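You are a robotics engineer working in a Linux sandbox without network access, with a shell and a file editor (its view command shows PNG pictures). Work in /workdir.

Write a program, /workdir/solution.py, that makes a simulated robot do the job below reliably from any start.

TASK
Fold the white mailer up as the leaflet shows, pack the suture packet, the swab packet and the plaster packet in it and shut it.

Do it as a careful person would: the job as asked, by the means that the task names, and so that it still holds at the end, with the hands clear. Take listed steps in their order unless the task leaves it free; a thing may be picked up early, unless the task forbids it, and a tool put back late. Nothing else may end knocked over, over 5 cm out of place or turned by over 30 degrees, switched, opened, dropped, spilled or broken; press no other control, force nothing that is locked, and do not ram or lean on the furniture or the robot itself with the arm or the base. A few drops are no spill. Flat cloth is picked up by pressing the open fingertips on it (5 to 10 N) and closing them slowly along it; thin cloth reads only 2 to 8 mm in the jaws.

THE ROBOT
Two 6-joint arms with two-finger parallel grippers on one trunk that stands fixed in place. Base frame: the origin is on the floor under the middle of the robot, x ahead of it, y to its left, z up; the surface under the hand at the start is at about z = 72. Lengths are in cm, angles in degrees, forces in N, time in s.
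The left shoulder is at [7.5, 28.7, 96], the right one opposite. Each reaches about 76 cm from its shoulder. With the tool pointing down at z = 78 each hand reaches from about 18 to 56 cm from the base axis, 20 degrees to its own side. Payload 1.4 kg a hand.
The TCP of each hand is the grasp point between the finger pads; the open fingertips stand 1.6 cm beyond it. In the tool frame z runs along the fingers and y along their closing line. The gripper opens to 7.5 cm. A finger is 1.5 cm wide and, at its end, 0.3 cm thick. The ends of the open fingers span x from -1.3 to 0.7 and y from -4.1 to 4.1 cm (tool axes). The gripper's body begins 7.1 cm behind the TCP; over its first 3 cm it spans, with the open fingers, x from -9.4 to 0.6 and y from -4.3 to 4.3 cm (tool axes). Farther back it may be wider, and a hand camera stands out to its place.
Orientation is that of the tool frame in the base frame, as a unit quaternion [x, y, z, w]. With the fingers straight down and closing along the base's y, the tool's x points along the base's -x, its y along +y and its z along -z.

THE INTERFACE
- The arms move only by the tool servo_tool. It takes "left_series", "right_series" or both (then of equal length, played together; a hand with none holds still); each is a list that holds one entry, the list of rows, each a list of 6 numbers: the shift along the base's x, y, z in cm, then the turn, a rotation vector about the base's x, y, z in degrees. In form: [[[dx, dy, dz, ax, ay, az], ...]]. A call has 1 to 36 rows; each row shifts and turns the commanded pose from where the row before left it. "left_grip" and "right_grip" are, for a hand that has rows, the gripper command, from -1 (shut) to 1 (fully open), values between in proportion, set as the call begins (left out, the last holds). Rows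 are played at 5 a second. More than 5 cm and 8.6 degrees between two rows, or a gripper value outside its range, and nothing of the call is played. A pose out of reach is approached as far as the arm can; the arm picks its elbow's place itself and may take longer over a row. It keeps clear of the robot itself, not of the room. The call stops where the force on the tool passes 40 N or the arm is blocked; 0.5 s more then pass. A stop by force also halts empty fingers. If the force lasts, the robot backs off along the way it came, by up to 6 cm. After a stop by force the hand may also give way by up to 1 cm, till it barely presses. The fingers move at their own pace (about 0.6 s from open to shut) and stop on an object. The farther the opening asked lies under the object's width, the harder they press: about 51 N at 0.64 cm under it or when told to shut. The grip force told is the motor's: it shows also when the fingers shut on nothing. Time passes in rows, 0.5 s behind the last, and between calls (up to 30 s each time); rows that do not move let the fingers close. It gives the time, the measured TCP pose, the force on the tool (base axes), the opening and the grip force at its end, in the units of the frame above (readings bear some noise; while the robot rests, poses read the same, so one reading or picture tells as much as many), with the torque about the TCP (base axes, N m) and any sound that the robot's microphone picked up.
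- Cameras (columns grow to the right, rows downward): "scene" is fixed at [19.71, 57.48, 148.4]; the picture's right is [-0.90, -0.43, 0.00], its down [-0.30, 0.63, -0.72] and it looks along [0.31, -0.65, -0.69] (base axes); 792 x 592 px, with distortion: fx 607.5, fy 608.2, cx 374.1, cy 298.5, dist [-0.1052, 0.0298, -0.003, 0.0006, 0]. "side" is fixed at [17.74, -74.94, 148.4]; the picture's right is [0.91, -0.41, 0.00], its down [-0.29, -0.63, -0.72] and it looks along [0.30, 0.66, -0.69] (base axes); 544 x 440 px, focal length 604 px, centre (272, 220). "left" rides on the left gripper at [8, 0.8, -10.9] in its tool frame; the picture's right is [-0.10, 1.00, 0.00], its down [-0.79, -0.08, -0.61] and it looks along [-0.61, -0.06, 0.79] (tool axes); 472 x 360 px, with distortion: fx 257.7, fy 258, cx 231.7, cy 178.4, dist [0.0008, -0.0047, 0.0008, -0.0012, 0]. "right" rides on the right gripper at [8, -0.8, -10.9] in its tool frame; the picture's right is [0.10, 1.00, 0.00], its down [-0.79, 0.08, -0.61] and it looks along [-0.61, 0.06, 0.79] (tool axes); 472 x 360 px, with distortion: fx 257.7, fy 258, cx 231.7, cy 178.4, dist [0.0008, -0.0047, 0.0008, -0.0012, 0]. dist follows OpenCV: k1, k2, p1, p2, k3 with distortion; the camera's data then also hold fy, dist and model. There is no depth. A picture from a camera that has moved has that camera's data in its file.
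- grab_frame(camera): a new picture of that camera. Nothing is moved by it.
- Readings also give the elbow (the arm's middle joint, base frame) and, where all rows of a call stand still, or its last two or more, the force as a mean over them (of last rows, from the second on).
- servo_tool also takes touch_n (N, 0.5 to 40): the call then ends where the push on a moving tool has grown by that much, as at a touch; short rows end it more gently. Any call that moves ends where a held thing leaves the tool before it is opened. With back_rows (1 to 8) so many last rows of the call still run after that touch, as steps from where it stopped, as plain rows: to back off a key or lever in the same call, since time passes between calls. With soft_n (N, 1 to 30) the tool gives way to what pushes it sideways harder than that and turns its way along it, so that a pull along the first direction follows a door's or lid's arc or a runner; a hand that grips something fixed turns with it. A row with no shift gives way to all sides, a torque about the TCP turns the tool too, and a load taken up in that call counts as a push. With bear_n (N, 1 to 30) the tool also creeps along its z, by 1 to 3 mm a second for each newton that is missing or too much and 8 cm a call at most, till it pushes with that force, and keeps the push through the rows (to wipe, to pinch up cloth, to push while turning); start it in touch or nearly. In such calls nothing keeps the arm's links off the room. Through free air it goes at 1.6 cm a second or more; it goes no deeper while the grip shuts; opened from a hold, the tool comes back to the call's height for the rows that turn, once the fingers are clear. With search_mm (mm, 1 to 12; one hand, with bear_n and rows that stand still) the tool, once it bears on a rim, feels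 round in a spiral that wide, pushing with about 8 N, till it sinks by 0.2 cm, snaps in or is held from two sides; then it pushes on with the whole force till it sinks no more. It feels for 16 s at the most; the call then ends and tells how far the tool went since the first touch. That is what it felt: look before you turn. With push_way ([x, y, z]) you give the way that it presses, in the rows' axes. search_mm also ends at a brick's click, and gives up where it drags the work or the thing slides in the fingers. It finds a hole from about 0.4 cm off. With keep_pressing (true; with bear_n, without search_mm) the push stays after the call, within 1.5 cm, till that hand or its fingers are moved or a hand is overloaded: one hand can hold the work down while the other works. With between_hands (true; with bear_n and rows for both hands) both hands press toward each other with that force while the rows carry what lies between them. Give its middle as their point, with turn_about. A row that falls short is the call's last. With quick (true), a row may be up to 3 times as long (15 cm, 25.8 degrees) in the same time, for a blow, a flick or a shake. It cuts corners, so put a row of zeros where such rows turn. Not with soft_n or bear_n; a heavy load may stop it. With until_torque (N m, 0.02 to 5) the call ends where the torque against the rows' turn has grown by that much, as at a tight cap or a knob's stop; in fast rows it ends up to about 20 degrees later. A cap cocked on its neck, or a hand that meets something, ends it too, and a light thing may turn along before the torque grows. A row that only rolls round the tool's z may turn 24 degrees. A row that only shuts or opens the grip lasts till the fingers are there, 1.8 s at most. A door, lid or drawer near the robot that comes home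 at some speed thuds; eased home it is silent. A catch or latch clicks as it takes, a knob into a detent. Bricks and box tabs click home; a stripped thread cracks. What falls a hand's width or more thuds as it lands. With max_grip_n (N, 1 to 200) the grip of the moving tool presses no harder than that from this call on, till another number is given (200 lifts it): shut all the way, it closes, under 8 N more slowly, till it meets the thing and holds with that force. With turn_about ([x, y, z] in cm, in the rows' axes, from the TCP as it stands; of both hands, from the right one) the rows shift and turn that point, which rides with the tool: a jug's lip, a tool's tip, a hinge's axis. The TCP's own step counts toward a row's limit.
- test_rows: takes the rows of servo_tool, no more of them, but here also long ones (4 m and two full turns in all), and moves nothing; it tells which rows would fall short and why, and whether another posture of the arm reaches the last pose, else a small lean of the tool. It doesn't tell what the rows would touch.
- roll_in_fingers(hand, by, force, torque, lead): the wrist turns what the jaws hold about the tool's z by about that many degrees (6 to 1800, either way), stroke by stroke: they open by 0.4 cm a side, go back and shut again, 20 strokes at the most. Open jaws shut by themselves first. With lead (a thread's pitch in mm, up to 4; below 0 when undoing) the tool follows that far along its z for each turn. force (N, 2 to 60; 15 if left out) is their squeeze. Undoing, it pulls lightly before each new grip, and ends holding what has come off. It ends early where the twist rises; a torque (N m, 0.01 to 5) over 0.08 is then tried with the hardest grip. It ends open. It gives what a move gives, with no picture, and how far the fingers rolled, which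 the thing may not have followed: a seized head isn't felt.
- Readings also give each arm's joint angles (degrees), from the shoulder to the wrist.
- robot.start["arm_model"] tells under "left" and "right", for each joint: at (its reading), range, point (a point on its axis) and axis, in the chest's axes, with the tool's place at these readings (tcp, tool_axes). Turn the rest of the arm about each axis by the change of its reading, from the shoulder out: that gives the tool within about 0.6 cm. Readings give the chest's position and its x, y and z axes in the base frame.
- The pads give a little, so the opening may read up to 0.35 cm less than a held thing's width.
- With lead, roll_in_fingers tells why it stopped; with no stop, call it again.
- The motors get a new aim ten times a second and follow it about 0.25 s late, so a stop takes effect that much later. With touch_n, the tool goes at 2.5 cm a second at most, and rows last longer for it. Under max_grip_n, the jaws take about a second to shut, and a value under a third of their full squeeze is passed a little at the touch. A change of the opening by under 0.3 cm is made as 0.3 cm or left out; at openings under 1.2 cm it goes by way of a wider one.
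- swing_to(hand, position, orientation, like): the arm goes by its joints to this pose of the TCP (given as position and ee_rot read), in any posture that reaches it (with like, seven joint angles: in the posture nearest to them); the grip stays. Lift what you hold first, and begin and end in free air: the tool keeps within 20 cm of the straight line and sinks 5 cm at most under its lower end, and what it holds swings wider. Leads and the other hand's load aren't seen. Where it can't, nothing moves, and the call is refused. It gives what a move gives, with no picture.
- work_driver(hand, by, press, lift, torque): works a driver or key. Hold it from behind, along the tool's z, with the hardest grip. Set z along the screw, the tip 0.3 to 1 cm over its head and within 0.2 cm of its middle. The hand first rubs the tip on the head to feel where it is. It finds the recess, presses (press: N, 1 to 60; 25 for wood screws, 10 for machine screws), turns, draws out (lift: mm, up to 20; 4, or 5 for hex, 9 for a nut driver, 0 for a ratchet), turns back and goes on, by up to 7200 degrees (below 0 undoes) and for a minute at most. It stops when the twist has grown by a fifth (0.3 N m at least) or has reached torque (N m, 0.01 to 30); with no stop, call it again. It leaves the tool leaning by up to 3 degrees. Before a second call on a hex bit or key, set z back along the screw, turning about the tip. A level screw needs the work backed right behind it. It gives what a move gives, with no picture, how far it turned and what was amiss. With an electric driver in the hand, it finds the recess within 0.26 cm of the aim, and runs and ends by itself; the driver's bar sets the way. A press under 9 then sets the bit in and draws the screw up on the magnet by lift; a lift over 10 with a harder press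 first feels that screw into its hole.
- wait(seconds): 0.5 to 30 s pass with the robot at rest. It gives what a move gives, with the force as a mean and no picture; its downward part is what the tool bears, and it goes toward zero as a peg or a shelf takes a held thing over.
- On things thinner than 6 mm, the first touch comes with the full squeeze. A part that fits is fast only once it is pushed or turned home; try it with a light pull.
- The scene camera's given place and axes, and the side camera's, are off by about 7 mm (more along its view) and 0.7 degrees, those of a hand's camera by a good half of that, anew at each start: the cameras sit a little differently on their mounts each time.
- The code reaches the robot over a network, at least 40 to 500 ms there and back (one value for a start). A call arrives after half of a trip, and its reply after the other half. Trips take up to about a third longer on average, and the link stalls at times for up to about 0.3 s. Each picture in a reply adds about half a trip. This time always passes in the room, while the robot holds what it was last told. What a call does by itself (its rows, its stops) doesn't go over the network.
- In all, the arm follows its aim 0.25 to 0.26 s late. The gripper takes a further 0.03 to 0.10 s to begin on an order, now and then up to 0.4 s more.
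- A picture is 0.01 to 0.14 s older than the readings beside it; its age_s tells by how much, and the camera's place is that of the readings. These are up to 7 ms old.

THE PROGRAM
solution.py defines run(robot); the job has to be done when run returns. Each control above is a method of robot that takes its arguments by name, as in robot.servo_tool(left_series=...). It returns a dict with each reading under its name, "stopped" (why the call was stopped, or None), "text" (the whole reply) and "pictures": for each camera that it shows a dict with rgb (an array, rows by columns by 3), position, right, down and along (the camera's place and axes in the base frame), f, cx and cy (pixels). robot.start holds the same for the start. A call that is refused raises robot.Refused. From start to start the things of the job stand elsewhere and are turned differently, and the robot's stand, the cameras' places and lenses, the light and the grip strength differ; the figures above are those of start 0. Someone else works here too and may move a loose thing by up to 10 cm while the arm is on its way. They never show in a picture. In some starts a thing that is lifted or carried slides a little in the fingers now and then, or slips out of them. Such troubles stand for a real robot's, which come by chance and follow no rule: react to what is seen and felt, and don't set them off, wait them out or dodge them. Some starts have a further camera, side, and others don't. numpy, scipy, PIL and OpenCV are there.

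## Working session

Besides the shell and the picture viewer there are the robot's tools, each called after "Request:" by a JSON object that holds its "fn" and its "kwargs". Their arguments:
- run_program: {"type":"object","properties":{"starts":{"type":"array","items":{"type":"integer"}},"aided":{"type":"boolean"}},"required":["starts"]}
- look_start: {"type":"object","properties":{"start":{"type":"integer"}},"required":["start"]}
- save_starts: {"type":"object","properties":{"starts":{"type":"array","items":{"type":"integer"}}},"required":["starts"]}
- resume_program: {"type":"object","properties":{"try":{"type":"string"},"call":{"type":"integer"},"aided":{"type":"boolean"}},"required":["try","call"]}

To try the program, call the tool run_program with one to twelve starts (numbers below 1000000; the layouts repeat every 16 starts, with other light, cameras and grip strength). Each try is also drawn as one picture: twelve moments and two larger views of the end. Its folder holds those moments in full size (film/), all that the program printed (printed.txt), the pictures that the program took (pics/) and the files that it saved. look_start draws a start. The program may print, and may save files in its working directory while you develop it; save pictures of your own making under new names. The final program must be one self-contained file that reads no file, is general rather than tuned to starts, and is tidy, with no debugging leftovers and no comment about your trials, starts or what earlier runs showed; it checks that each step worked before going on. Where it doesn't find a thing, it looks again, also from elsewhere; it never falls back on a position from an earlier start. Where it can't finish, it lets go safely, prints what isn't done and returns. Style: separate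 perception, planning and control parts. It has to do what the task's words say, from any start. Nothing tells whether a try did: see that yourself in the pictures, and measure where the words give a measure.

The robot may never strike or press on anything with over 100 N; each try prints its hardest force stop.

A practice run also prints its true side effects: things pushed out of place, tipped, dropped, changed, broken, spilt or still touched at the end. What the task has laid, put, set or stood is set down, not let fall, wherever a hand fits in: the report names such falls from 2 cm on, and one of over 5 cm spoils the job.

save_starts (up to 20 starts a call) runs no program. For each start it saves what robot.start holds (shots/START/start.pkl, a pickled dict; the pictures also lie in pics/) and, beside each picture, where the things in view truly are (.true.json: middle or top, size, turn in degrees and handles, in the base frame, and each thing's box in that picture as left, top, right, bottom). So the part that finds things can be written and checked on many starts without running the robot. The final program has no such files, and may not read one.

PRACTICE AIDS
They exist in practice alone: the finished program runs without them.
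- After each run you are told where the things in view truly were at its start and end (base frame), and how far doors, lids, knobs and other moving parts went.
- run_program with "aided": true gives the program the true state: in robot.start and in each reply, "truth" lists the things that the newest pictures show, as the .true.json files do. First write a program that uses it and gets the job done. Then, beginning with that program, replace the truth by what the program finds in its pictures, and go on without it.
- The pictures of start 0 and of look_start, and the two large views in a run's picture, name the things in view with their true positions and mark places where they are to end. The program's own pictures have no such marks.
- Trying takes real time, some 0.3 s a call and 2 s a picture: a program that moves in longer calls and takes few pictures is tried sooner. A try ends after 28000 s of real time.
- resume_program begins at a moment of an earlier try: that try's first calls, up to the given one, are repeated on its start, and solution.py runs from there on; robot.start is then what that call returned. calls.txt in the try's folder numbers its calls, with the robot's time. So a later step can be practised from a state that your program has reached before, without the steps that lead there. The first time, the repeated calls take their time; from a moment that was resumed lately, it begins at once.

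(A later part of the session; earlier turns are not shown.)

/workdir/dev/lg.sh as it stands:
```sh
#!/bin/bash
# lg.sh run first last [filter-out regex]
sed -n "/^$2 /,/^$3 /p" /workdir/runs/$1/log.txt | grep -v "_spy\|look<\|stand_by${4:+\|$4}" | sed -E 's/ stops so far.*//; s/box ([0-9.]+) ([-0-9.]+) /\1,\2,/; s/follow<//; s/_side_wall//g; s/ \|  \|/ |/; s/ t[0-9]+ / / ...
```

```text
truly, at the end (base frame, cm): white mailer middle [41.6, 0.9, 72.1], turned -92.0 degrees; suture packet middle [43.8, 0.8, 73.1], turned 87.0 degrees; white mailer inside top [42.0, 0.9, 72.3], turned -92.0 degrees; swab packet middle [43.4, 0.9, 74.7], turned -92.0 degrees; suture hank middle [28.8, 41.1, 75.7], turned -90.0 degrees; suture hank middle [28.8, 44.1, 75.7], turned -90.0 degrees; suture hank middle [28.8, 47.1, 75.7], turned -90.0 degrees; suture hank middle [28.8, 50.1, 75.7], turned -90.0 degrees; hank block middle [28.8, 48.5, 73.4], turned -90.0 degrees; suture hank middle [28.8, 53.1, 75.7], turned -90.0 degrees; suture hank middle [28.8, 56.1, 75.7], turned -90.0 degrees; domed lid middle [43.3, 50.0, 75.5], turned -90.0 degrees; white mailer left wall top middle [41.9, 9.9, 78.5], turned to 81.2 degrees (shut 90.0, open 0.0); white mailer left front ear middle [38.8, 10.0, 75.2], turned to 89.5 degrees (shut 90.0, open 0.0); white mailer right wall top middle [41.3, -8.1, 78.5], turned to 84.6 degrees (shut 90.0, open 0.0); white mailer left outer wall middle [41.9, 10.2, 75.3], turned to 89.6 degrees (shut 90.0, open 0.0)
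truly, parts that move: white mailer right outer wall turns from 90 (shut) to 0 (open) degrees: -0 at the start, -2.7 to 90.4 on the way, 89.6 at the end; white mailer right wall top turns from 90 (shut) to 0 (open) degrees: 0 at the start, -5.5 to 98.1 on the way, 84.6 at the end; white mailer right back ear turns from 90 (shut) to 0 (open) degrees: 0 at the start, -11.1 to 147.7 on the way, 89.5 at the end; white mailer right inner wall turns from 90 (shut) to 0 (open) degrees: 0 at the start, 0 to 110.5 on the way, 94.8 at the end; white mailer right front ear turns from 90 (shut) to 0 (open) degrees: -0 at the start, -6.6 to 150.1 on the way, 89.5 at the end; white mailer back wall turns from 90 (shut) to 0 (open) degrees: -0 at the start, -0.1 to 142.4 on the way, 91.2 at the end; white mailer front wall turns from 90 (shut) to 0 (open) degrees: 0 at the start, 0 to 138.1 on the way, 89.2 at the end; white mailer right lid wing turns from 90 (shut) to 0 (open) degrees: 0 at the start, 0 to 172 on the way, 93.4 at the end
DONE

start 104: the program ran to its end; ended at 1228 s after 519 calls; force stops 0; side effects: none; picture: runs/057_start104/film.png
truly, at the start (base frame, cm): white mailer middle [42.1, -14.9, 72.1], turned -74.0 degrees; suture packet middle [33.6, 25.2, 72.8], turned -100.0 degrees; white mailer inside top [42.5, -14.8, 72.3], turned -74.0 degrees; swab packet middle [52.8, 10.4, 72.8], turned -84.0 degrees; plaster packet middle [39.6, -47.2, 72.8], turned 67.0 degrees; white mailer left inner wall middle [36.8, 3.7, 72.1], turned to -0.0 degrees (shut 90.0, open 0.0); white mailer left front ear middle [30.9, -6.3, 72.1], turned to -0.0 degrees (shut 90.0, open 0.0); white mailer left wall top middle [37.7, 0.4, 72.1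], turned to -0.0 degrees (shut 90.0, open 0.0); white mailer left outer wall middle [38.7, -2.9, 72.1], turned to -0.0 degrees (shut 90.0, open 0.0); white mailer right front ear middle [37.2, -28.2, 72.1], turned to -0.0 degrees (shut 90.0, open 0.0); white mailer front wall middle [33.9, -17.3, 72.1], turned to 0.0 degrees (shut 90.0, open 0.0); white mailer left back ear middle [47.1, -1.7, 72.2], turned to 0.0 degrees (shut 90.0, open 0.0); white mailer right outer wall middle [45.6, -27.0, 72.1], turned to -0.0 degrees (shut 90.0, open 0.0); white mailer right wall top middle [46.5, -30.3, 72.1], turned to -0.0 degrees (shut 90.0, open 0.0); white mailer right inner wall middle [47.5, -33.6, 72.1], turned to -0.0 degrees (shut 90.0, open 0.0); white mailer right back ear middle [53.4, -23.6, 72.2], turned to -0.0 degrees (shut 90.0, open 0.0)
truly, at the end (base frame, cm): white mailer middle [41.8, 0.8, 72.1], turned -92.0 degrees; suture packet middle [44.0, 1.1, 73.1], turned -93.0 degrees; white mailer inside top [42.2, 0.8, 72.3], turned -92.0 degrees; swab packet middle [43.7, 0.6, 74.7], turned -91.0 degrees; plaster packet middle [43.6, 3.3, 76.3], turned 93.0 degrees; suture hank middle [28.8, 41.1, 75.7], turned -90.0 degrees; suture hank middle [28.8, 44.1, 75.7], turned -90.0 degrees; suture hank middle [28.8, 47.1, 75.7], turned -90.0 degrees; suture hank middle [28.8, 50.1, 75.7], turned -90.0 degrees; hank block middle [28.8, 48.5, 73.4], turned -90.0 degrees; domed lid middle [43.3, 50.0, 75.5], turned -90.0 degrees; white mailer left wall top middle [42.2, 9.8, 78.5], turned to 80.9 degrees (shut 90.0, open 0.0); white mailer right wall top middle [41.4, -8.2, 78.4], turned to 93.0 degrees (shut 90.0, open 0.0); white mailer left front ear middle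 [39.1, 9.9, 75.2], turned to 89.5 degrees (shut 90.0, open 0.0); white mailer left outer wall middle [42.2, 10.2, 75.3], turned to 89.6 degrees (shut 90.0, open 0.0); white mailer right front ear middle [38.4, -8.1, 75.2], turned to 89.5 degrees (shut 90.0, open 0.0)
truly, parts that move: white mailer left inner wall turns from 90 (shut) to 0 (open) degrees: -0 at the start, -0.1 to 100.3 on the way, 98.3 at the end; white mailer left front ear turns from 90 (shut) to 0 (open) degrees: -0 at the start, -2.1 to 140.2 on the way, 89.5 at the end; white mailer left wall top turns from 90 (shut) to 0 (open) degrees: -0 at the start, -5.2 to 98.2 on the way, 80.9 at the end; white mailer left outer wall turns from 90 (shut) to 0 (open) degrees: -0 at the start, -1.6 to 90.4 on the way, 89.6 at the end; white mailer right front ear turns from 90 (shut) to 0 (open) degrees: -0 at the start, -2.3 to 149 on the way, 89.5 at the end; white mailer front wall turns from 90 (shut) to 0 (open) degrees: 0 at the start, 0 to 135.7 on the way, 89.2 at the end; white mailer left back ear turns from 90 (shut) to 0 (open) degrees: 0 at the start, -11.3 to 141.3 on the way, 89.5 at the end; white mailer right outer wall turns from 90 (shut) to 0 (open) degrees: -0 at the start, -2.7 to 90.4 on the way, 89.6 at the end
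DONE

start 107: the program ran to its end; ended at 1298 s after 499 calls; force stops 0; side effects: none; picture: runs/057_start107/film.png
truly, at the start (base frame, cm): white mailer middle [44.1, -11.8, 72.1], turned -88.0 degrees; suture packet middle [49.0, 23.5, 72.8], turned 33.0 degrees; white mailer inside top [44.5, -11.8, 72.3], turned -88.0 degrees; swab packet middle [56.5, 11.1, 72.8], turned 153.0 degrees; plaster packet middle [56.6, -41.6, 72.8], turned 8.0 degrees; white mailer front wall middle [35.6, -12.0, 72.1], turned to -0.0 degrees (shut 90.0, open 0.0); white mailer right front ear middle [36.0, -23.4, 72.1], turned to -0.0 degrees (shut 90.0, open 0.0); white mailer right outer wall middle [44.5, -24.3, 72.1], turned to -0.0 degrees (shut 90.0, open 0.0); white mailer right wall top middle [44.6, -27.8, 72.1], turned to 0.0 degrees (shut 90.0, open 0.0); suture hank middle [43.8, 42.1, 75.7], turned -90.0 degrees; suture hank middle [43.8, 45.1, 75.7], turned -90.0 degrees; suture hank middle [43.8, 39.1, 75.7], turned -90.0 degrees; suture hank middle [43.8, 48.1, 75.7], turned -90.0 degrees; white mailer right inner wall middle [44.7, -31.2, 72.1], turned to 0.0 degrees (shut 90.0, open 0.0); suture hank middle [43.8, 36.1, 75.7], turned -90.0 degrees; white mailer left front ear middle [35.4, -0.7, 72.1], turned to -0.0 degrees (shut 90.0, open 0.0)
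truly, at the end (base frame, cm): white mailer middle [42.3, 1.2, 72.1], turned -88.0 degrees; white mailer inside top [42.7, 1.2, 72.3], turned -88.0 degrees; plaster packet middle [44.0, 0.8, 76.3], turned 92.0 degrees; suture hank middle [43.9, 36.1, 75.7], turned -89.0 degrees; hank block middle [43.8, 43.5, 73.4], turned -90.0 degrees; white mailer left wall top middle [42.0, 10.2, 78.5], turned to 79.7 degrees (shut 90.0, open 0.0); white mailer left front ear middle [39.0, 10.1, 75.2], turned to 89.5 degrees (shut 90.0, open 0.0); white mailer right wall top middle [42.6, -7.8, 78.5], turned to 84.2 degrees (shut 90.0, open 0.0); white mailer left outer wall middle [42.0, 10.6, 75.3], turned to 89.6 degrees (shut 90.0, open 0.0); white mailer left inner wall middle [42.0, 9.9, 75.5], turned to 99.6 degrees (shut 90.0, open 0.0); white mailer left lid wing middle [42.2, 9.3, 75.9], turned to 93.2 degrees (shut 90.0, open 0.0); white mailer right front ear middle [39.6, -7.9, 75.2], turned to 89.5 degrees (shut 90.0, open 0.0); white mailer right outer wall middle [42.7, -8.1, 75.3], turned to 89.6 degrees (shut 90.0, open 0.0); white mailer left back ear middle [45.0, 10.3, 75.1], turned to 89.5 degrees (shut 90.0, open 0.0); white mailer right inner wall middle [42.6, -7.4, 75.4], turned to 95.2 degrees (shut 90.0, open 0.0); white mailer right lid wing middle [42.7, -6.8, 75.9], turned to 93.0 degrees (shut 90.0, open 0.0)
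truly, parts that move: white mailer front wall turns from 90 (shut) to 0 (open) degrees: -0 at the start, -0 to 130.7 on the way, 89.2 at the end; white mailer right front ear turns from 90 (shut) to 0 (open) degrees: -0 at the start, -0 to 147.7 on the way, 89.5 at the end; white mailer right outer wall turns from 90 (shut) to 0 (open) degrees: -0 at the start, -2.7 to 90.4 on the way, 89.6 at the end; white mailer right wall top turns from 90 (shut) to 0 (open) degrees: 0 at the start, -5.3 to 97.9 on the way, 84.2 at the end; white mailer right inner wall turns from 90 (shut) to 0 (open) degrees: 0 at the start, 0 to 110.7 on the way, 95.2 at the end; white mailer left front ear turns from 90 (shut) to 0 (open) degrees: -0 at the start, -0 to 145.9 on the way, 89.5 at the end; white mailer left wall top turns from 90 (shut) to 0 (open) degrees: 0 at the start, -5.5 to 86.6 on the way, 79.7 at the end; white mailer left inner wall turns from 90 (shut) to 0 (open) degrees: 0 at the start, 0 to 108.1 on the way, 99.6 at the end
moving the suture packet aside: the suture packet is not in the fingers
DONE

start 108: the program ran to its end; ended at 1191 s after 509 calls; force stops 0; side effects: none; picture: runs/057_start108/film.png
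truly, at the start (base frame, cm): white mailer middle [49.3, -17.7, 72.1], turned 16.0 degrees; suture packet middle [40.4, 18.5, 72.8], turned -80.0 degrees; white mailer inside top [49.2, -17.3, 72.3], turned 16.0 degrees; swab packet middle [55.3, 22.5, 72.8], turned 41.0 degrees; plaster packet middle [45.5, -42.3, 72.8], turned -144.0 degrees; white mailer left lid wing middle [34.5, -4.3, 72.1], turned to 0.0 degrees (shut 90.0, open 0.0); white mailer left inner wall middle [30.7, -23.1, 72.1], turned to -0.0 degrees (shut 90.0, open 0.0); white mailer left wall top middle [34.0, -22.1, 72.1], turned to -0.0 degrees (shut 90.0, open 0.0); white mailer left back ear middle [36.1, -12.8, 72.1], turned to 0.0 degrees (shut 90.0, open 0.0); white mailer left outer wall middle [37.3, -21.2, 72.1], turned to -0.0 degrees (shut 90.0, open 0.0); white mailer tuck flap middle [42.4, 6.3, 72.1], turned to -0.0 degrees (shut 90.0, open 0.0); white mailer lid middle [44.6, -1.4, 72.1], turned to -0.0 degrees (shut 90.0, open 0.0); white mailer left front ear middle [40.8, -28.9, 72.1], turned to -0.0 degrees (shut 90.0, open 0.0); white mailer back wall middle [47.0, -9.4, 72.1], turned to -0.0 degrees (shut 90.0, open 0.0); white mailer front wall middle [51.7, -25.9, 72.1], turned to 0.0 degrees (shut 90.0, open 0.0); white mailer right lid wing middle [54.7, 1.5, 72.1], turned to 0.0 degrees (shut 90.0, open 0.0)
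truly, at the end (base frame, cm): white mailer middle [41.7, 0.8, 72.1], turned -94.0 degrees; suture packet middle [43.8, 0.8, 73.1], turned -96.0 degrees; white mailer inside top [42.1, 0.8, 72.3], turned -94.0 degrees; swab packet middle [43.4, 1.4, 74.7], turned -94.0 degrees; plaster packet middle [42.4, 0.5, 76.3], turned -93.0 degrees; white mailer left wall top middle [42.3, 9.8, 78.5], turned to 80.9 degrees (shut 90.0, open 0.0); hank block middle [38.8, 53.5, 73.4], turned -90.0 degrees; white mailer left front ear middle [39.2, 10.0, 75.2], turned to 89.5 degrees (shut 90.0, open 0.0); white mailer right wall top middle [41.1, -8.2, 78.5], turned to 82.9 degrees (shut 90.0, open 0.0); white mailer left outer wall middle [42.3, 10.2, 75.3], turned to 89.6 degrees (shut 90.0, open 0.0); white mailer left inner wall middle [42.3, 9.5, 75.5], turned to 98.4 degrees (shut 90.0, open 0.0); white mailer left lid wing middle [42.3, 8.9, 75.9], turned to 92.7 degrees (shut 90.0, open 0.0); white mailer right front ear middle [38.1, -8.0, 75.2], turned to 89.5 degrees (shut 90.0, open 0.0); white mailer right outer wall middle [41.1, -8.5, 75.3], turned to 89.6 degrees (shut 90.0, open 0.0); white mailer left back ear middle [45.2, 9.6, 75.1], turned to 89.5 degrees (shut 90.0, open 0.0); white mailer right inner wall middle [41.2, -7.8, 75.4], turned to 96.4 degrees (shut 90.0, open 0.0)
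truly, parts that move: white mailer left lid wing turns from 90 (shut) to 0 (open) degrees: 0 at the start, -8.6 to 172 on the way, 92.7 at the end; white mailer left inner wall turns from 90 (shut) to 0 (open) degrees: -0 at the start, -0 to 108.4 on the way, 98.4 at the end; white mailer left wall top turns from 90 (shut) to 0 (open) degrees: -0 at the start, -5.3 to 98.2 on the way, 80.9 at the end; white mailer left back ear turns from 90 (shut) to 0 (open) degrees: 0 at the start, -11.3 to 140.5 on the way, 89.5 at the end; white mailer left outer wall turns from 90 (shut) to 0 (open) degrees: -0 at the start, -1.6 to 90.4 on the way, 89.6 at the end; white mailer tuck flap turns from 90 (shut) to 0 (open) degrees: -0 at the start, -0 to 134.9 on the way, 88.3 at the end; white mailer lid turns from 90 (shut) to 0 (open) degrees: -0 at the start, -19.4 to 91.3 on the way, 91.3 at the end; white mailer left front ear turns from 90 (shut) to 0 (open) degrees: -0 at the start, -2.8 to 142.4 on the way, 89.5 at the end
DONE

start 109: the program ran to its end; ended at 1174 s after 507 calls; force stops 0; side effects: none; picture: runs/057_start109/film.png
truly, at the start (base frame, cm): white mailer middle [36.0, -3.9, 72.1], turned -109.0 degrees; suture packet middle [47.2, 28.4, 72.8], turned 91.0 degrees; white mailer inside top [36.4, -4.0, 72.3], turned -109.0 degrees; swab packet middle [31.7, 24.3, 72.8], turned -169.0 degrees; plaster packet middle [48.3, -36.0, 72.8], turned 153.0 degrees; white mailer left inner wall middle [42.2, 14.5, 72.1], turned to 0.0 degrees (shut 90.0, open 0.0); white mailer left wall top middle [41.1, 11.3, 72.1], turned to 0.0 degrees (shut 90.0, open 0.0); white mailer left front ear middle [31.7, 9.6, 72.1], turned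 to -0.0 degrees (shut 90.0, open 0.0); white mailer left outer wall middle [40.0, 8.0, 72.1], turned to -0.0 degrees (shut 90.0, open 0.0); white mailer left back ear middle [47.6, 4.2, 72.1], turned to 0.0 degrees (shut 90.0, open 0.0); white mailer front wall middle [28.0, -1.2, 72.1], turned to 0.0 degrees (shut 90.0, open 0.0); white mailer right outer wall middle [32.0, -15.7, 72.1], turned to -0.0 degrees (shut 90.0, open 0.0); white mailer right wall top middle [30.9, -19.0, 72.1], turned to 0.0 degrees (shut 90.0, open 0.0); white mailer right front ear middle [24.4, -12.0, 72.1], turned to -0.0 degrees (shut 90.0, open 0.0); white mailer right inner wall middle [29.8, -22.3, 72.1], turned to 0.0 degrees (shut 90.0, open 0.0); white mailer right back ear middle [40.4, -17.3, 72.1], turned to 0.0 degrees (shut 90.0, open 0.0)
truly, at the end (base frame, cm): white mailer middle [41.5, 0.7, 72.1], turned -92.0 degrees; suture packet middle [43.9, 1.1, 73.1], turned 88.0 degrees; white mailer inside top [41.9, 0.7, 72.3], turned -92.0 degrees; swab packet middle [43.2, 1.2, 74.7], turned 88.0 degrees; plaster packet middle [43.2, 0.5, 76.3], turned -92.0 degrees; hank block middle [33.8, 53.5, 73.4], turned -90.0 degrees; white mailer left wall top middle [41.8, 9.7, 78.5], turned to 82.1 degrees (shut 90.0, open 0.0); white mailer right wall top middle [41.2, -8.3, 78.4], turned to 92.8 degrees (shut 90.0, open 0.0); white mailer left front ear middle [38.7, 9.8, 75.2], turned to 89.5 degrees (shut 90.0, open 0.0); white mailer left outer wall middle [41.8, 10.1, 75.3], turned to 89.6 degrees (shut 90.0, open 0.0); white mailer left inner wall middle [41.7, 9.4, 75.4], turned to 97.2 degrees (shut 90.0, open 0.0); white mailer left lid wing middle [41.8, 8.8, 75.9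], turned to 92.4 degrees (shut 90.0, open 0.0); white mailer right outer wall middle [41.2, -8.6, 75.3], turned to 89.6 degrees (shut 90.0, open 0.0); white mailer right inner wall middle [41.2, -7.9, 75.3], turned to 86.5 degrees (shut 90.0, open 0.0); white mailer right lid wing middle [41.3, -7.4, 75.9], turned to 92.5 degrees (shut 90.0, open 0.0); white mailer left back ear middle [44.7, 9.6, 75.1], turned to 89.5 degrees (shut 90.0, open 0.0)
truly, parts that move: white mailer left inner wall turns from 90 (shut) to 0 (open) degrees: 0 at the start, 0 to 108.2 on the way, 97.2 at the end; white mailer left wall top turns from 90 (shut) to 0 (open) degrees: 0 at the start, -5.2 to 98.2 on the way, 82.1 at the end; white mailer left front ear turns from 90 (shut) to 0 (open) degrees: -0 at the start, -0.4 to 142.6 on the way, 89.5 at the end; white mailer left outer wall turns from 90 (shut) to 0 (open) degrees: -0 at the start, -1.6 to 90.4 on the way, 89.6 at the end; white mailer left back ear turns from 90 (shut) to 0 (open) degrees: 0 at the start, -10.9 to 143.5 on the way, 89.5 at the end; white mailer front wall turns from 90 (shut) to 0 (open) degrees: 0 at the start, 0 to 134.1 on the way, 89.2 at the end; white mailer right outer wall turns from 90 (shut) to 0 (open) degrees: -0 at the start, -3.6 to 90.4 on the way, 89.6 at the end; white mailer right wall top turns from 90 (shut) to 0 (open) degrees: 0 at the start, -5.3 to 94 on the way, 92.8 at the end
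DONE

start 110: the program ran to its end; ended at 1659 s after 714 calls; force stops 2, the hardest at 42 N; side effects: none; picture: runs/057_start110/film.png
truly, at the start (base frame, cm): white mailer middle [35.9, 0.8, 72.1], turned 35.0 degrees; suture packet middle [53.6, 23.8, 72.8], turned 65.0 degrees; white mailer inside top [35.6, 1.1, 72.3], turned 35.0 degrees; swab packet middle [40.7, 32.4, 72.8], turned -175.0 degrees; plaster packet middle [33.4, -43.9, 72.8], turned -75.0 degrees; white mailer left front ear middle [31.3, -12.6, 72.1], turned to -0.0 degrees (shut 90.0, open 0.0); white mailer front wall middle [40.7, -6.2, 72.1], turned to 0.0 degrees (shut 90.0, open 0.0); white mailer left outer wall middle [25.6, -6.3, 72.1], turned to -0.0 degrees (shut 90.0, open 0.0); white mailer left wall top middle [22.7, -8.3, 72.1], turned to -0.0 degrees (shut 90.0, open 0.0); white mailer lid middle [26.2, 14.7, 72.1], turned to -0.0 degrees (shut 90.0, open 0.0); white mailer left inner wall middle [19.9, -10.2, 72.1], turned to -0.0 degrees (shut 90.0, open 0.0); white mailer right lid wing middle [34.9, 20.7, 72.1], turned to 0.0 degrees (shut 90.0, open 0.0); white mailer back wall middle [31.0, 7.8, 72.1], turned to -0.0 degrees (shut 90.0, open 0.0); white mailer tuck flap middle [21.7, 21.3, 72.1], turned to -0.0 degrees (shut 90.0, open 0.0); white mailer right back ear middle [40.4, 14.2, 72.1], turned to 0.0 degrees (shut 90.0, open 0.0); white mailer right front ear middle [50.0, 0.3, 72.1], turned to -0.0 degrees (shut 90.0, open 0.0)
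truly, at the end (base frame, cm): white mailer middle [42.3, 1.3, 72.1], turned -90.0 degrees; suture packet middle [44.1, 1.4, 73.1], turned 88.0 degrees; white mailer inside top [42.7, 1.3, 72.3], turned -90.0 degrees; swab packet middle [43.7, 1.8, 74.7], turned 90.0 degrees; plaster packet middle [43.7, 1.1, 76.3], turned 90.0 degrees; suture hank middle [28.8, 41.1, 75.7], turned -90.0 degrees; suture hank middle [28.8, 44.1, 75.7], turned -90.0 degrees; suture hank middle [28.8, 47.1, 75.7], turned -90.0 degrees; suture hank middle [28.8, 50.1, 75.7], turned -90.0 degrees; hank block middle [28.8, 48.5, 73.4], turned -90.0 degrees; suture hank middle [28.8, 53.1, 75.7], turned -90.0 degrees; suture hank middle [28.8, 56.1, 75.7], turned -90.0 degrees; domed lid middle [43.3, 50.0, 75.5], turned -90.0 degrees; white mailer left wall top middle [42.3, 10.3, 78.5], turned to 81.4 degrees (shut 90.0, open 0.0); white mailer left front ear middle [39.2, 10.3, 75.2], turned to 89.5 degrees (shut 90.0, open 0.0); white mailer right wall top middle [42.3, -7.7, 78.4], turned to 93.7 degrees (shut 90.0, open 0.0)
truly, parts that move: white mailer left front ear turns from 90 (shut) to 0 (open) degrees: -0 at the start, -1.4 to 148.3 on the way, 89.5 at the end; white mailer front wall turns from 90 (shut) to 0 (open) degrees: 0 at the start, 0 to 124.9 on the way, 89.2 at the end; white mailer left outer wall turns from 90 (shut) to 0 (open) degrees: -0 at the start, -1.5 to 90.4 on the way, 89.6 at the end; white mailer left wall top turns from 90 (shut) to 0 (open) degrees: -0 at the start, -5.2 to 98.2 on the way, 81.4 at the end; white mailer lid turns from 90 (shut) to 0 (open) degrees: -0 at the start, -15 to 91.3 on the way, 91.3 at the end; white mailer left inner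 wall turns from 90 (shut) to 0 (open) degrees: -0 at the start, -0 to 109.3 on the way, 97.9 at the end; white mailer right lid wing turns from 90 (shut) to 0 (open) degrees: 0 at the start, -1.2 to 172 on the way, 92.5 at the end; white mailer back wall turns from 90 (shut) to 0 (open) degrees: -0 at the start, -0.3 to 142.8 on the way, 91.2 at the end
DONE

start 111: the program ran to its end; ended at 1181 s after 518 calls; force stops 0; side effects: none; picture: runs/057_start111/film.png
truly, at the start (base frame, cm): white mailer middle [34.0, 6.9, 72.1], turned -90.0 degrees; suture packet middle [25.6, 37.1, 72.8], turned -93.0 degrees; white mailer inside top [34.4, 6.9, 72.3], turned -90.0 degrees; swab packet middle [53.2, 36.1, 72.8], turned 165.0 degrees; plaster packet middle [35.8, -24.4, 72.8], turned 148.0 degrees; white mailer right front ear middle [25.6, -4.5, 72.1], turned to -0.0 degrees (shut 90.0, open 0.0); white mailer front wall middle [25.5, 6.9, 72.1], turned to 0.0 degrees (shut 90.0, open 0.0); white mailer right outer wall middle [34.0, -5.6, 72.1], turned to -0.0 degrees (shut 90.0, open 0.0); white mailer right wall top middle [34.0, -9.1, 72.1], turned to 0.0 degrees (shut 90.0, open 0.0); white mailer right inner wall middle [34.0, -12.5, 72.1], turned to 0.0 degrees (shut 90.0, open 0.0); white mailer right back ear middle [42.4, -4.4, 72.1], turned to 0.0 degrees (shut 90.0, open 0.0); white mailer left inner wall middle [33.9, 26.3, 72.1], turned to 0.0 degrees (shut 90.0, open 0.0); white mailer back wall middle [42.5, 7.0, 72.1], turned to -0.0 degrees (shut 90.0, open 0.0); white mailer left front ear middle [25.5, 18.3, 72.1], turned to -0.0 degrees (shut 90.0, open 0.0); white mailer left wall top middle [33.9, 22.9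, 72.1], turned to 0.0 degrees (shut 90.0, open 0.0); white mailer left outer wall middle [33.9, 19.4, 72.1], turned to -0.0 degrees (shut 90.0, open 0.0)
truly, at the end (base frame, cm): white mailer middle [41.2, 0.8, 72.1], turned -89.0 degrees; suture packet middle [43.4, 0.4, 73.1], turned 90.0 degrees; white mailer inside top [41.6, 0.8, 72.3], turned -89.0 degrees; swab packet middle [43.0, 1.1, 74.7], turned 89.0 degrees; suture hank middle [28.8, 51.1, 75.7], turned -90.0 degrees; suture hank middle [28.8, 54.1, 75.7], turned -90.0 degrees; white mailer left wall top middle [41.0, 9.8, 78.5], turned to 81.4 degrees (shut 90.0, open 0.0); suture hank middle [28.8, 57.1, 75.7], turned -90.0 degrees; white mailer right wall top middle [41.3, -8.3, 78.4], turned to 92.2 degrees (shut 90.0, open 0.0); white mailer left front ear middle [38.0, 9.7, 75.2], turned to 89.5 degrees (shut 90.0, open 0.0); white mailer left outer wall middle [41.0, 10.1, 75.3], turned to 89.6 degrees (shut 90.0, open 0.0); white mailer left inner wall middle [41.0, 9.4, 75.5], turned to 97.9 degrees (shut 90.0, open 0.0); white mailer left lid wing middle [41.2, 8.9, 75.9], turned to 92.1 degrees (shut 90.0, open 0.0); suture hank middle [28.8, 60.1, 75.7], turned -90.0 degrees; white mailer right outer wall middle [41.3, -8.6, 75.3], turned to 89.6 degrees (shut 90.0, open 0.0); hank block middle [28.8, 58.5, 73.4], turned -90.0 degrees
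truly, parts that move: white mailer right front ear turns from 90 (shut) to 0 (open) degrees: -0 at the start, -1.4 to 146.8 on the way, 89.5 at the end; white mailer front wall turns from 90 (shut) to 0 (open) degrees: 0 at the start, 0 to 135.1 on the way, 89.3 at the end; white mailer right outer wall turns from 90 (shut) to 0 (open) degrees: -0 at the start, -2.8 to 90.4 on the way, 89.6 at the end; white mailer right wall top turns from 90 (shut) to 0 (open) degrees: 0 at the start, -5.2 to 98.5 on the way, 92.2 at the end; white mailer right inner wall turns from 90 (shut) to 0 (open) degrees: 0 at the start, 0 to 99.4 on the way, 87.2 at the end; white mailer right back ear turns from 90 (shut) to 0 (open) degrees: 0 at the start, -11.8 to 143.7 on the way, 89.5 at the end; white mailer left inner wall turns from 90 (shut) to 0 (open) degrees: 0 at the start, -0.1 to 99.2 on the way, 97.9 at the end; white mailer back wall turns from 90 (shut) to 0 (open) degrees: -0 at the start, -0.1 to 142.8 on the way, 91 at the end
moving the plaster packet aside: the plaster packet is not in the fingers
GAVE UP shutting the lid
```

```bash
cd /workdir; grep "MARK\|TROUBLE\|WRONG\|LOST" runs/057_start111/log.txt | tail -14 | cut -c1-150; n=$(grep "MARK folding the tuck" runs/057_start111/log.txt | head -1 | cut -d' ' -f1); W=170 dev/lg.sh 057_start111 $((n+36)) 9999 'swing\|approach' | head -60
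```

```text
254 MARK raising a side wall
312 MARK locking a side wall
312 MARK raising a side wall
355 MARK packing the suture packet
375 MARK packing the swab packet
393 MARK packing the plaster packet
411 MARK shutting the lid
411 MARK folding a wing in
429 MARK folding a wing in
447 MARK folding the tuck flap
495 MARK shutting the lid
502 MARK shutting the lid
509 MARK shutting the lid
516 MARK end
483 lower_lid 42.7,0.3,-1 | l [-4. -1.7 7.5] F[2 -2 -9] op4.4 g6
484 lower_lid 42.7,0.3,-1 | lid=73 tuck=110 | l [0.3 -1.6 8.1] F[-5 3 -2] op5.5 g4
485 lower_lid 42.4,0.3,1 | lid=75 tuck=101 | l [1.2 -1.5 7.6] F[1 -2 -4] op7.1
486 let_go_of 42.4,0.4,1 | r [1.3 8.7 6.5] F[4 -4 -4] op1.4 g10
487 let_go_of 42.1,0.7,1 | lid=80 tuck=98 | r [1.4 8.9 6.7] F[1 1 -1] op2.7
488 let_go_of 42.0,0.7,1 | r [1.6 8.8 7.2] F[0 1 -2] op4.2
489 let_go_of 42.0,0.7,1 | r [1.8 16.1 12. ] F[0 0 2] op4.2
491 press_lid_home 42.0,0.7,1 | lid=91 tuck=88 | l [0.9 -1.6 6.5] F[-1 -3 -17] op7.0
492 press_lid_home 41.9,0.7,1 | l [0.6 -1.9 16.6] F[2 0 3] op7.0
495 SEEN 2v 0.7s 0.73/532 d -0.03 -0.01 -0.3 
495 MARK shutting the lid
497 come_onto_lid 41.9,0.7,1 | l [-0.6 -1.6 7. ] F[-1 -1 -2] op7.0
498 press_lid_home 41.9,0.7,1 | l [-0.9 -1.4 6.3] F[2 -2 -16] op7.0
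499 press_lid_home 41.9,0.7,1 | l [-0.1 -1.5 16.6] F[1 0 2] op7.0
502 SEEN 2v 0.5s 0.73/584 d -0.07 -0.12 -0.4 
502 MARK shutting the lid
504 come_onto_lid 41.9,0.7,1 | l [-0.8 -1.7 7. ] F[0 0 -3] op7.0
505 press_lid_home 41.9,0.7,1 | l [-1.1 -1.5 6.4] F[1 -2 -18] op7.0
506 press_lid_home 41.9,0.7,1 | l [-0.4 -1.6 16.6] F[1 0 3] op7.0
509 SEEN 2v 0.6s 0.70/564 d -0.02 -0.07 -0.5 
509 MARK shutting the lid
511 come_onto_lid 41.9,0.7,1 | l [-0.5 -1.6 7.1] F[0 1 -2] op7.0
512 press_lid_home 41.9,0.7,1 | l [-1. -1.6 6.3] F[0 -2 -18] op7.0
513 press_lid_home 41.9,0.7,1 | l [-0.2 -1.7 16.6] F[0 0 3] op7.0
516 SEEN 2v 0.5s 0.73/577 d -0.06 -0.10 -0.5 
516 MARK end
```

```bash
cd /workdir; grep "MARK\|TROUBLE\|WRONG\|LOST" runs/057_start102/log.txt | cut -c1-130; n=$(grep "MARK packing the swab" runs/057_start102/log.txt | head -1 | cut -d' ' -f1); W=200 dev/lg.sh 057_start102 $n 9999 | head -90
```

```text
0 MARK finding the blank
54 MARK creasing an inner wall
54 MARK laying the mailer straight
54 MARK moving the suture packet aside
65 MARK moving the swab packet aside
79 MARK laying the mailer straight
85 TROUBLE stopped in row 13 (right hand): the force on the tool passed its limit at 40 N (the readings are from after the stop); 
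92 MARK laying the mailer straight
106 MARK laying the mailer straight
129 MARK laying the mailer straight
151 MARK creasing an inner wall
162 MARK raising the back wall
180 MARK raising the back wall
207 MARK folding the ears in
207 MARK laying the mailer straight
238 MARK folding the ears in
259 MARK locking a side wall
259 MARK raising a side wall
319 MARK locking a side wall
319 MARK raising a side wall
364 MARK packing the suture packet
382 MARK packing the swab packet
400 MARK packing the swab packet
416 MARK packing the swab packet
431 MARK packing the swab packet
445 MARK packing the swab packet
459 MARK packing the swab packet
473 MARK end
382 SEEN 2v 0.5s 0.83/776 d 0.14 0.04 -0.6 
382 MARK packing the swab packet
383 swing<look_from 41.7,0.4,-1 | l [14.3 25.7 8.6] F[5 -1 -1] op7.5
385 approach 41.7,0.4,-1 | l [16.4 26.1 4.1] F[5 0 -1] op7.5
386 take_packet 41.7,0.4,-1 | l [17.5 26.1 1.3] F[5 0 -2] op7.5
387 grip<take_packet 41.7,0.4,-1 | l [17.8 26.1 1.4] F[3 0 -2] op0.0
388 back_off 41.7,0.4,-1 | l [18. 26.1 0.6] F[2 -1 -1] op2.5
389 back_off 41.7,0.4,-1 | l [16.1 25.9 3.7] F[-5 0 1] op2.5
390 back_off 41.7,0.4,-1 | l [16.4 25.9 13.7] F[0 0 3] op2.5
394 SEEN 2v 0.5s 0.82/780 d 0.16 0.03 -0.5 
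395 look_inside 41.7,0.4,-1 | l [-1.5 0.4 12. ] F[3 -3 0] op5.5
397 look_inside 41.7,0.4,-1 | l [-2.6 16.2 14. ] F[-3 2 0] op5.5
400 SEEN 2v 0.4s 0.83/760 d 0.02 0.07 -0.8 
400 MARK packing the swab packet
401 swing<look_from 41.7,0.4,-1 | l [15.5 25.5 9.2] F[7 -1 0] op7.5
403 swing<rake 41.7,0.4,-1 | l [30.2 20.6 2. ] F[-2 0 1] op3.0 STOP 19 arm was blocked; the commanded pose is now the measured one
404 back_off 41.7,0.4,-1 | l [29.4 20.4 0.9] F[-2 1 1] op5.5
405 back_off 41.7,0.4,-1 | l [28.8 20.5 8.7] F[7 -1 -1] op5.5 STOP 6 arm was blocked; the commanded pose is now the measured one
406 back_off 41.7,0.4,-1 | l [26.6 20.9 10.2] F[3 1 2] op5.5
410 SEEN 2v 0.4s 0.84/775 d 0.11 0.10 -0.8 
411 look_inside 41.7,0.4,-1 | l [-2. 0.5 10.7] F[1 -3 -1] op5.5
413 look_inside 41.7,0.4,-1 | l [-3. 16.4 12.9] F[-3 2 2] op5.5
416 SEEN 2v 0.5s 0.81/778 d 0.18 0.10 -0.8 
416 MARK packing the swab packet
417 swing<rake 41.7,0.4,-1 | l [31.8 20.2 5.4] F[0 -1 -1] op3.0
418 rake 41.7,0.4,-1 | l [32.1 20.1 1.2] F[3 0 -2] op3.0 STOP 7 force on the tool passed its limit at 40 N (the readings are from after the stop); the commanded pose is now the measured one
419 back_off 41.7,0.4,-1 | l [31.7 20.1 0.3] F[-4 1 -1] op5.5
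420 back_off 41.7,0.4,-1 | l [30.8 20.2 6.8] F[0 0 -4] op5.5
421 back_off 41.7,0.4,-1 | l [28.1 20.7 12. ] F[3 0 2] op5.5
425 SEEN 2v 0.5s 0.85/773 d 0.28 0.05 -0.6 
426 look_inside 41.7,0.4,-1 | l [-1.8 0.4 11.1] F[3 -4 0] op5.5
428 look_inside 41.7,0.4,-1 | l [-3.2 16.4 13.1] F[-4 3 0] op5.5
431 SEEN 2v 0.5s 0.82/768 d 0.21 0.09 -0.7 
431 MARK packing the swab packet
432 swing<rake 41.7,0.4,-1 | l [32.1 20.2 6.6] F[2 -1 -1] op2.9 STOP 23 arm was blocked; the commanded pose is now the measured one
433 back_off 41.7,0.4,-1 | l [28.5 20.5 -0.7] F[-2 0 2] op5.5
434 back_off 41.7,0.4,-1 | l [28.6 20.5 7.7] F[-1 0 1] op5.5
435 back_off 41.7,0.4,-1 | l [28.4 20.5 11.7] F[0 0 2] op5.5
439 SEEN 2v 0.5s 0.80/771 d 0.16 0.08 -0.7 
440 look_inside 41.7,0.4,-1 | l [-2. 0.5 10.9] F[3 -3 0] op5.5
442 look_inside 41.7,0.4,-1 | l [-3.2 16.2 12.8] F[-3 1 1] op5.5
445 SEEN 2v 0.5s 0.82/766 d 0.12 0.06 -0.8 
445 MARK packing the swab packet
446 swing<rake 41.7,0.4,-1 | l [29.8 20.6 1.3] F[-3 0 2] op3.0 STOP 23 arm was blocked; the commanded pose is now the measured one
447 back_off 41.7,0.4,-1 | l [29.9 20.4 1.7] F[-3 1 1] op5.5
448 back_off 41.7,0.4,-1 | l [28.2 20.6 7. ] F[7 -1 0] op5.5 STOP 6 arm was blocked; the commanded pose is now the measured one
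449 back_off 41.7,0.4,-1 | l [27.9 20.7 13.3] F[-2 -1 1] op5.5
453 SEEN 2v 0.4s 0.82/780 d 0.21 0.11 -1.0 
454 look_inside 41.7,0.4,-1 | l [-1.5 0.4 11.8] F[3 -4 0] op5.5
456 look_inside 41.7,0.4,-1 | l [-2.3 16.4 13.9] F[-3 1 0] op5.5
459 SEEN 2v 0.4s 0.83/768 d 0.28 0.10 -0.8 
459 MARK packing the swab packet
460 swing<rake 41.7,0.4,-1 | l [30.6 20.3 2.8] F[-2 0 2] op3.0 STOP 23 arm was blocked; the commanded pose is now the measured one
461 back_off 41.7,0.4,-1 | l [30.2 20.2 2.3] F[-3 0 1] op5.5
462 back_off 41.7,0.4,-1 | l [29.4 20.3 9.4] F[8 -2 0] op5.5 STOP 5 arm was blocked; the commanded pose is now the measured one
463 back_off 41.7,0.4,-1 | l [27.6 20.6 11.5] F[2 1 0] op5.5
467 SEEN 2v 0.5s 0.82/774 d 0.16 0.08 -0.7 
468 look_inside 41.7,0.4,-1 | l [-1.8 0.4 11.2] F[4 -3 0] op5.5
470 look_inside 41.7,0.4,-1 | l [-2.7 16.2 13.4] F[-4 2 1] op5.5
473 SEEN 2v 0.4s 0.82/776 d 0.23 0.03 -0.5 
473 MARK end
474 swing<<module> 41.7,0.4,-1 | l [-12.3 32.2 23.8] F[-3 0 0] op7.5 | r [-11.4 33.5 24.2] F[-3 1 0] op7.5
```

```bash
cd /workdir; cat src/35_table.py; cat tmp/ms2.py; cat dev/hooks.py | head -120
```

```text
# ======================================================================================
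# Perception: what lies on the table
# ======================================================================================

CELL = 0.5
MAP_X, MAP_Y = np.meshgrid(np.arange(0, 90, CELL), np.arange(-64, 64, CELL), indexing="ij")


def from_above(view, image):
    """An image of this view laid out on the table's map, and the cells that it shows."""
    pixels = view.project(np.dstack([MAP_X, MAP_Y, np.full_like(MAP_X, TABLE_Z)])).astype(np.float32)
    laid_out = cv2.remap(cv2.GaussianBlur(image, (0, 0), 1.2), pixels, None, cv2.INTER_LINEAR, borderMode=cv2.BORDER_REPLICATE)
    return laid_out, view.shows(pixels) & (sampled(view.hidden, pixels, 0) == 0)


def cells_under(shapes, margin=0.0):
    """The cells of the map within a margin of these convex shapes."""
    cells = np.zeros(MAP_X.shape, np.uint8)
    for corners in shapes:
        hull = cv2.convexHull(np.int32(np.rint((corners[:, 1::-1] - [MAP_Y[0, 0], MAP_X[0, 0]]) / CELL)))
        cv2.fillConvexPoly(cells, hull, 1)
    return cv2.distanceTransform(1 - cells, cv2.DIST_L2, 3) * CELL <= margin


def find_blank(view):
    """The best fit of the flat blank anywhere on the table."""
    shade, seen = from_above(view, np.log(view.grey + 20))
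    slope = np.array(np.gradient(cv2.GaussianBlur(shade, (0, 0), 1))) * seen
    slope = np.float32(slope / (np.linalg.norm(slope, axis=0) + 0.02))
    beyond = EDGE_POINT + 0.6 * EDGE_OUTWARD + [0, 0, TABLE_Z]
    outer = np.isinf(panel_hits(Mailer(0, 0, 0).panel_frames(), np.array([0, 0, 1e3]), beyond).min(0))
    guesses = []
    for yaw in range(-180, 180, 3):
        cells = np.int32(np.rint(EDGE_POINT[outer] @ about_z(yaw).T / CELL)) + 60
        pattern = np.zeros((121, 121, 3), np.float32)
        np.add.at(pattern, (cells[:, 0], cells[:, 1]), -EDGE_OUTWARD[outer] @ about_z(yaw).T)
        score = sum(cv2.filter2D(slope[axis], -1, pattern[..., axis], borderType=cv2.BORDER_CONSTANT) for axis in (0, 1))
        guesses.append((score.max(), MAP_X.flat[score.argmax()], MAP_Y.flat[score.argmax()], yaw))
    return fit_edges([view], Mailer(*max(guesses)[1:]), (8, 5, 3, 3), place=(2, 4))


def bare_table(views, blank):
    """The cells that some view shows as plain grey table."""
    around = cells_under(blank.corners(), 9) & ~cells_under(blank.corners(), 3) & (MAP_X > 34)
    bare = np.zeros(MAP_X.shape, bool)
    for view in views:
        colour, seen = from_above(view, np.log(view.rgb.astype(np.float32) + 20))
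        plain = seen & (np.hypot(*np.gradient(colour, axis=(0, 1))).max(2) < 0.035)
        if np.count_nonzero(plain & around) > 200:
            tone = colour - np.median(colour[plain & around], 0)
            plain &= (np.ptp(tone, axis=2) < 0.12) & (np.abs(tone.mean(2)) < 0.35)
            bare |= cv2.morphologyEx(np.uint8(plain), cv2.MORPH_OPEN, np.ones((7, 7))) > 0
    return bare


def table_edge(view, blank):
    """How far ahead the table begins, if the view shows a long straight edge across the robot's front."""
    colour, seen = from_above(view, np.log(view.rgb.astype(np.float32) + 20))
    along_x, along_y = (np.abs(slope).max(2) for slope in np.gradient(colour, axis=(0, 1)))
    counted = seen & ~cells_under(blank.corners(), 2) & (np.abs(MAP_Y) < 45)
    marks = np.float32(counted & (along_x > 0.02) & (along_x > 2 * along_y))
    edge = 0.0
    for slant in np.arange(-0.05, 0.051, 0.01):
        cells = np.dstack([(MAP_Y - MAP_Y[0, 0]), MAP_X + slant * MAP_Y]) / CELL
        found, looked = (sampled(np.float32(image), cells).sum(1) for image in (marks, counted))
        edge = max([edge, *MAP_X[(found > 0.6 * looked) & (found * CELL > 18) & (MAP_X[:, 0] < 40), 0]])
    return edge


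def packet_colour(view, packet):
    hue, saturation, value = np.moveaxis(cv2.cvtColor(np.float32(view.rgb / 255), cv2.COLOR_RGB2HSV), 2, 0)
    least = np.interp(value, (0.85, 0.97), (0.33, 0.14))     # strong light washes colours out
    return np.uint8((np.abs(wrapped(hue - packet.hue)) < 20) & (saturation > least) & (saturation * value > 0.09))


def shows_inside(view, mailer, packet):
    """Whether a view from above shows the packet's colour within the box's walls."""
    pixels = np.argwhere(cv2.morphologyEx(packet_colour(view, packet), cv2.MORPH_OPEN, np.ones((3, 3))))[:, ::-1]
    if len(pixels) == 0:
        return False
    spots = (view.onto_level(pixels, TABLE_Z + packet.level + PACKET_HEIGHT) - mailer.origin) @ about_z(mailer.yaw)
    return np.count_nonzero((np.abs(spots[:, :2]) < [HALF_DEPTH, HALF_WIDTH]).all(1)) > 200


def match_packet(view, packet, middle, cell=0.2):
    """The best place for the packet near a point, and its misfit: 0 for a white label in a coloured border on grey."""
    ticks = np.arange(-55, 56) * cell
    spots = np.dstack([*np.meshgrid(ticks, ticks), np.zeros((len(ticks),) * 2)]) + middle
    pixels = view.project(spots).astype(np.float32)
    seen = view.shows(pixels) & (sampled(view.hidden, pixels, 0) == 0)
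    tone = np.log(cv2.remap(view.rgb, pixels, None, cv2.INTER_LINEAR) + 20.0)
    tone -= np.median(tone[seen], 0) if seen.any() else 0
    coloured = np.clip(tone @ unit(cosd(packet.hue - np.array([0, 120, 240]))) / 0.1 - 0.5, 0, 1)
    marks = np.float32(np.where(seen, np.maximum(coloured, np.clip(tone.mean(2) / 0.2 - 0.5, 0, 0.8)), 0.4))

    def cells(corners):
        flat = view.onto_level(view.project(corners), middle[2]) - middle
        shape = np.zeros(marks.shape, np.uint8)
        return cv2.fillConvexPoly(shape, cv2.convexHull(np.int32(16 * (flat[:, :2] - ticks[0]) / cell)), 1, shift=4)

    def best_shift(yaw):
        placed = replace(packet, x=middle[0], y=middle[1], yaw=yaw)
        inside = cells(placed.corners(-0.1))
        around = cv2.dilate(inside, np.ones((11, 11))) - inside
        scores = cv2.filter2D(marks, -1, np.float32(inside / inside.sum() - around / around.sum()))[30:-30, 30:-30]
        _, score, _, (column, row) = cv2.minMaxLoc(scores)
        return replace(placed, x=middle[0] + ticks[30 + column], y=middle[1] + ticks[30 + row]), 0.9 - score

    found, _ = min(map(best_shift, range(-90, 90, 6)), key=lambda match: match[1])
    found, misfit = min(map(best_shift, found.yaw + np.arange(-4, 5)), key=lambda match: match[1])
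    whole, label = (cells(found.corners(margin)[4:]) > 0 for margin in (0, -1.7))
    return found, misfit + coloured[label].mean() + max(1 - coloured[whole].mean() / 0.15, 0) + (1 - seen[whole].mean()) / 2


def find_packet(view, packet):
    """The packet where the view shows it best (None if it isn't seen), and its misfit."""
    joined = cv2.morphologyEx(packet_colour(view, packet), cv2.MORPH_CLOSE, np.ones((5, 5)))
    matches = [(None, 0.72)]
    for contour in cv2.findContours(joined, cv2.RETR_EXTERNAL, cv2.CHAIN_APPROX_SIMPLE)[0]:
        hull = cv2.convexHull(contour)[:, 0]
        if cv2.contourArea(hull) > 80 and view.rays(hull)[:, 2].max() < -0.2:
            top = TABLE_Z + packet.level + PACKET_HEIGHT
            (x, y), size, _ = cv2.minAreaRect(np.float32(view.onto_level(hull, top)[:, :2]))
            if 15 < x < 80 and abs(y) < 62 and 3.5 < max(size) < packet.length + 5:
                matches.append(match_packet(view, packet, np.array([x, y, top])))
    return min(matches, key=lambda match: match[1])
import sys,glob; sys.path.insert(0,'/workdir/dev')
import load,ck
from load import *
for d in sorted(sum([glob.glob(f'/workdir/runs/{a}_start*') for a in sys.argv[1:]],[])):
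    V=ck.load_all(d+'/views.pkl',vars(load)); out=[]
    for a,b in zip(V,V[1:]):
        if a[6].get(LID)==91 and b[6].get(LID)!=91 and a[3] is not None: out.append(f'{a[0]}: '+' '.join(f"{n.split()[0]} {a[3].folds[n]:.0f}/{b[4].folds[n]:.1f}" for n in(FRONT,BACK,LID,TUCK))+f' sum {b[4].folds[BACK]+b[4].folds[LID]:.1f}')
    print(d[-11:],*out)

# ---------------------------------------------------------------- development hooks
import sys,os,inspect,copy; sys.path.insert(0,'/workdir/dev')
import ck
np.set_printoptions(precision=1,suppress=True,linewidth=200)
def short(n): return n.replace('white mailer ','').replace('right ','R').replace('left ','L').replace(' wall','').replace('wall ','').replace('front ear','fe').replace('back ear','be').replace('lid wing','wing').replace(' flap','').replace('outer','out').replace('inner','in')
_rtj=Hand.command_for
def _spy_rtj(self,q,at=TIP,push=np.zeros(3)): self.at=at; return _rtj(self,q,at,push)
Hand.command_for=_spy_rtj
_look=Crew.look
def _spy_look(self,camera):
    v=_look(self,camera); s=self.robot
    if isinstance(s,Spy):
        w=copy.copy(v); w.rgb=cv2.imencode('.png',np.ascontiguousarray(v.rgb))[1]; w.grey=w.blocked=None; w.hidden=np.packbits(v.hidden>0)
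        ck.dump((s.n,camera,w,s.true_mailer() if s.truth else None,s.job.mailer,{k:t for k,t in s.truth.items() if 'packet' in k},dict(s.job.stirred),inspect.stack(0)[2 if '<' in inspect.stack(0)[1].function else 1].function,s.ages()),s.views,globals())
    return v
Crew.look=_spy_look
class Spy:
    def __init__(s,robot):
        s.robot=robot; s.Refused=robot.Refused; s.start=robot.start; s.n=0; s.log=open('log.txt','w'); s.views=open('views.pkl','wb'); s.truth={}; s.shown={}; s.job=None
        s.skip_to=None; s.stop_at='#'; s.resumed=robot.start.get('t',1)>0; s.note(s.start)
        if s.resumed:
            run,n,s.skip_to,s.stop_at=open('/workdir/dev/resume.txt').read().split(); s.n=int(n)
            s.old,s.truth,s.start,s.extra=ck.load(open(f'/workdir/runs/{run}/ck_{n}.pkl','rb'),globals(),s)
    def mark(s,label='',extra=None):
        ck.dump((s.job,s.truth,dict(s.start,pictures={}),extra),open(f'ck_{s.n}.pkl','wb'),globals(),s); s.say(s.n,'MARK',label)
    def note(s,r):
        for t in r.get('truth') or []: s.truth[t['name']]=dict(t,n=s.n)
    def ages(s): return {n:s.n-s.truth.get('white mailer '+n,{'n':-999})['n'] for n in CREASES}
    def true_mailer(s):
        m=s.truth['white mailer']; f=dict(s.job.mailer.folds) if s.job.mailer else dict.fromkeys(CREASES,0.)
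        f.update({n:s.truth['white mailer '+n]['now'] for n in CREASES if 'white mailer '+n in s.truth})
        M=Mailer(*m['centre'][:2],wrapped(m['yaw']+90),f)
        if getattr(s.job,'frame',None) is not None: a,b=s.job.frame; M=M.moved_to(*(b.origin+about_z(b.yaw-a.yaw)@(M.origin-a.origin))[:2],wrapped(M.yaw+b.yaw-a.yaw))
        return M
    def say(s,*a): print(*a,file=s.log,flush=True)
    def __getattr__(s,name):
        def call(**a):
            s.n+=1; r=getattr(s.robot,name)(**a); s.note(r); who=[f.function for f in inspect.stack(0)[1:7] if f.function not in('send','play','take','<listcomp>','run','_spy_look')][:2]; txt=''
            if 'white mailer' in s.truth:
                m=s.true_mailer(); ch={n:v for n,v in m.folds.items() if abs(v-s.shown.get(n,0))>2}; s.shown.update(ch); tilt=s.truth['white mailer']['tilt']
                txt=f"box {m.x:.1f} {m.y:.1f} {m.yaw:.0f}{' T%d'%tilt if tilt>1 else ''} | "+' '.join(f'{short(n)}={v:.0f}' for n,v in ch.items())
            else: m=s.job.mailer
            for side,h in s.job.crew.hands.items():
                if h.name+'_series' in a and m is not None:
                    h.read(r); P=Place(m,side)
                    at=getattr(h,'at',TIP); at=at if abs(at[1])<.01 else np.array([at[0],np.sign(at[1])*h.opening/2,at[2]])
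                    txt+=f" | {h.name[0]} {P.local(h.point(at))} F{np.round(P.axes.T@-h.force).astype(int)} op{h.opening:.1f}"+(f" g{h.squeeze:.0f}" if h.squeeze>1 and h.opening>.05 else '')
            s.say(f"{s.n} t{r.get('t',0):.0f} {'<'.join(who)}",txt,*[f'{k}:{v}' for k,v in r.items() if not k.startswith(('left_','right_','chest','left joints','right joints','stopped in')) and k not in('text','t','truth','pictures','taken') and v]); return r
        return call
def dev_job(robot):
    spy=Spy(robot); job=spy.job=Job(spy)
    if spy.resumed:
        crew=job.crew; job.__dict__.update(spy.old.__dict__); crew.__dict__.update(job.crew.__dict__); job.crew=crew
    return spy,job

_achieve=Job.achieve
def _spy_achieve(self,what,done,step,*a,tries=4):
    spy=self.crew.robot
    if spy.skip_to and spy.skip_to not in what: return
    spy.skip_to=None
    if spy.stop_at in what: raise GiveUp('dev stop')
    def logged(*a):
        if 'straight' not in what or True: spy.mark(what)
        try: step(*a)
        except Trouble as e: spy.say(spy.n,'TROUBLE',e); raise
    _achieve(self,what,done,logged,*a,tries=tries)
Job.achieve=_spy_achieve
_bear=Job.get_bearings
def _spy_bear(self):
    _bear(self); spy=self.crew.robot
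    if spy.truth:
        t=spy.true_mailer(); self.frame=t,self.mailer
        spy.say(spy.n,'BEARINGS off',self.mailer.pose-t.pose,'station',self.station,list(self.crew.fixed_poses),*[f"{k[:3]} {np.hypot(p.x-spy.truth[k]['centre'][0],p.y-spy.truth[k]['centre'][1]):.1f}" for k,p in self.packets.items() if k in spy.truth])
    for h in self.crew.hands.values(): spy.say('cal',h.arm.errors)
Job.get_bearings=_spy_bear
def run(robot):
    spy,job=dev_job(robot)
    try: job.do(); print('DONE')
    except GiveUp as e: print('GAVE UP',e)
    spy.mark('end')
    with suppress(Trouble): job.crew.swing(*map(parked,SIDES),openings=dict.fromkeys(SIDES,OPEN))
    job.crew.look('scene')
```

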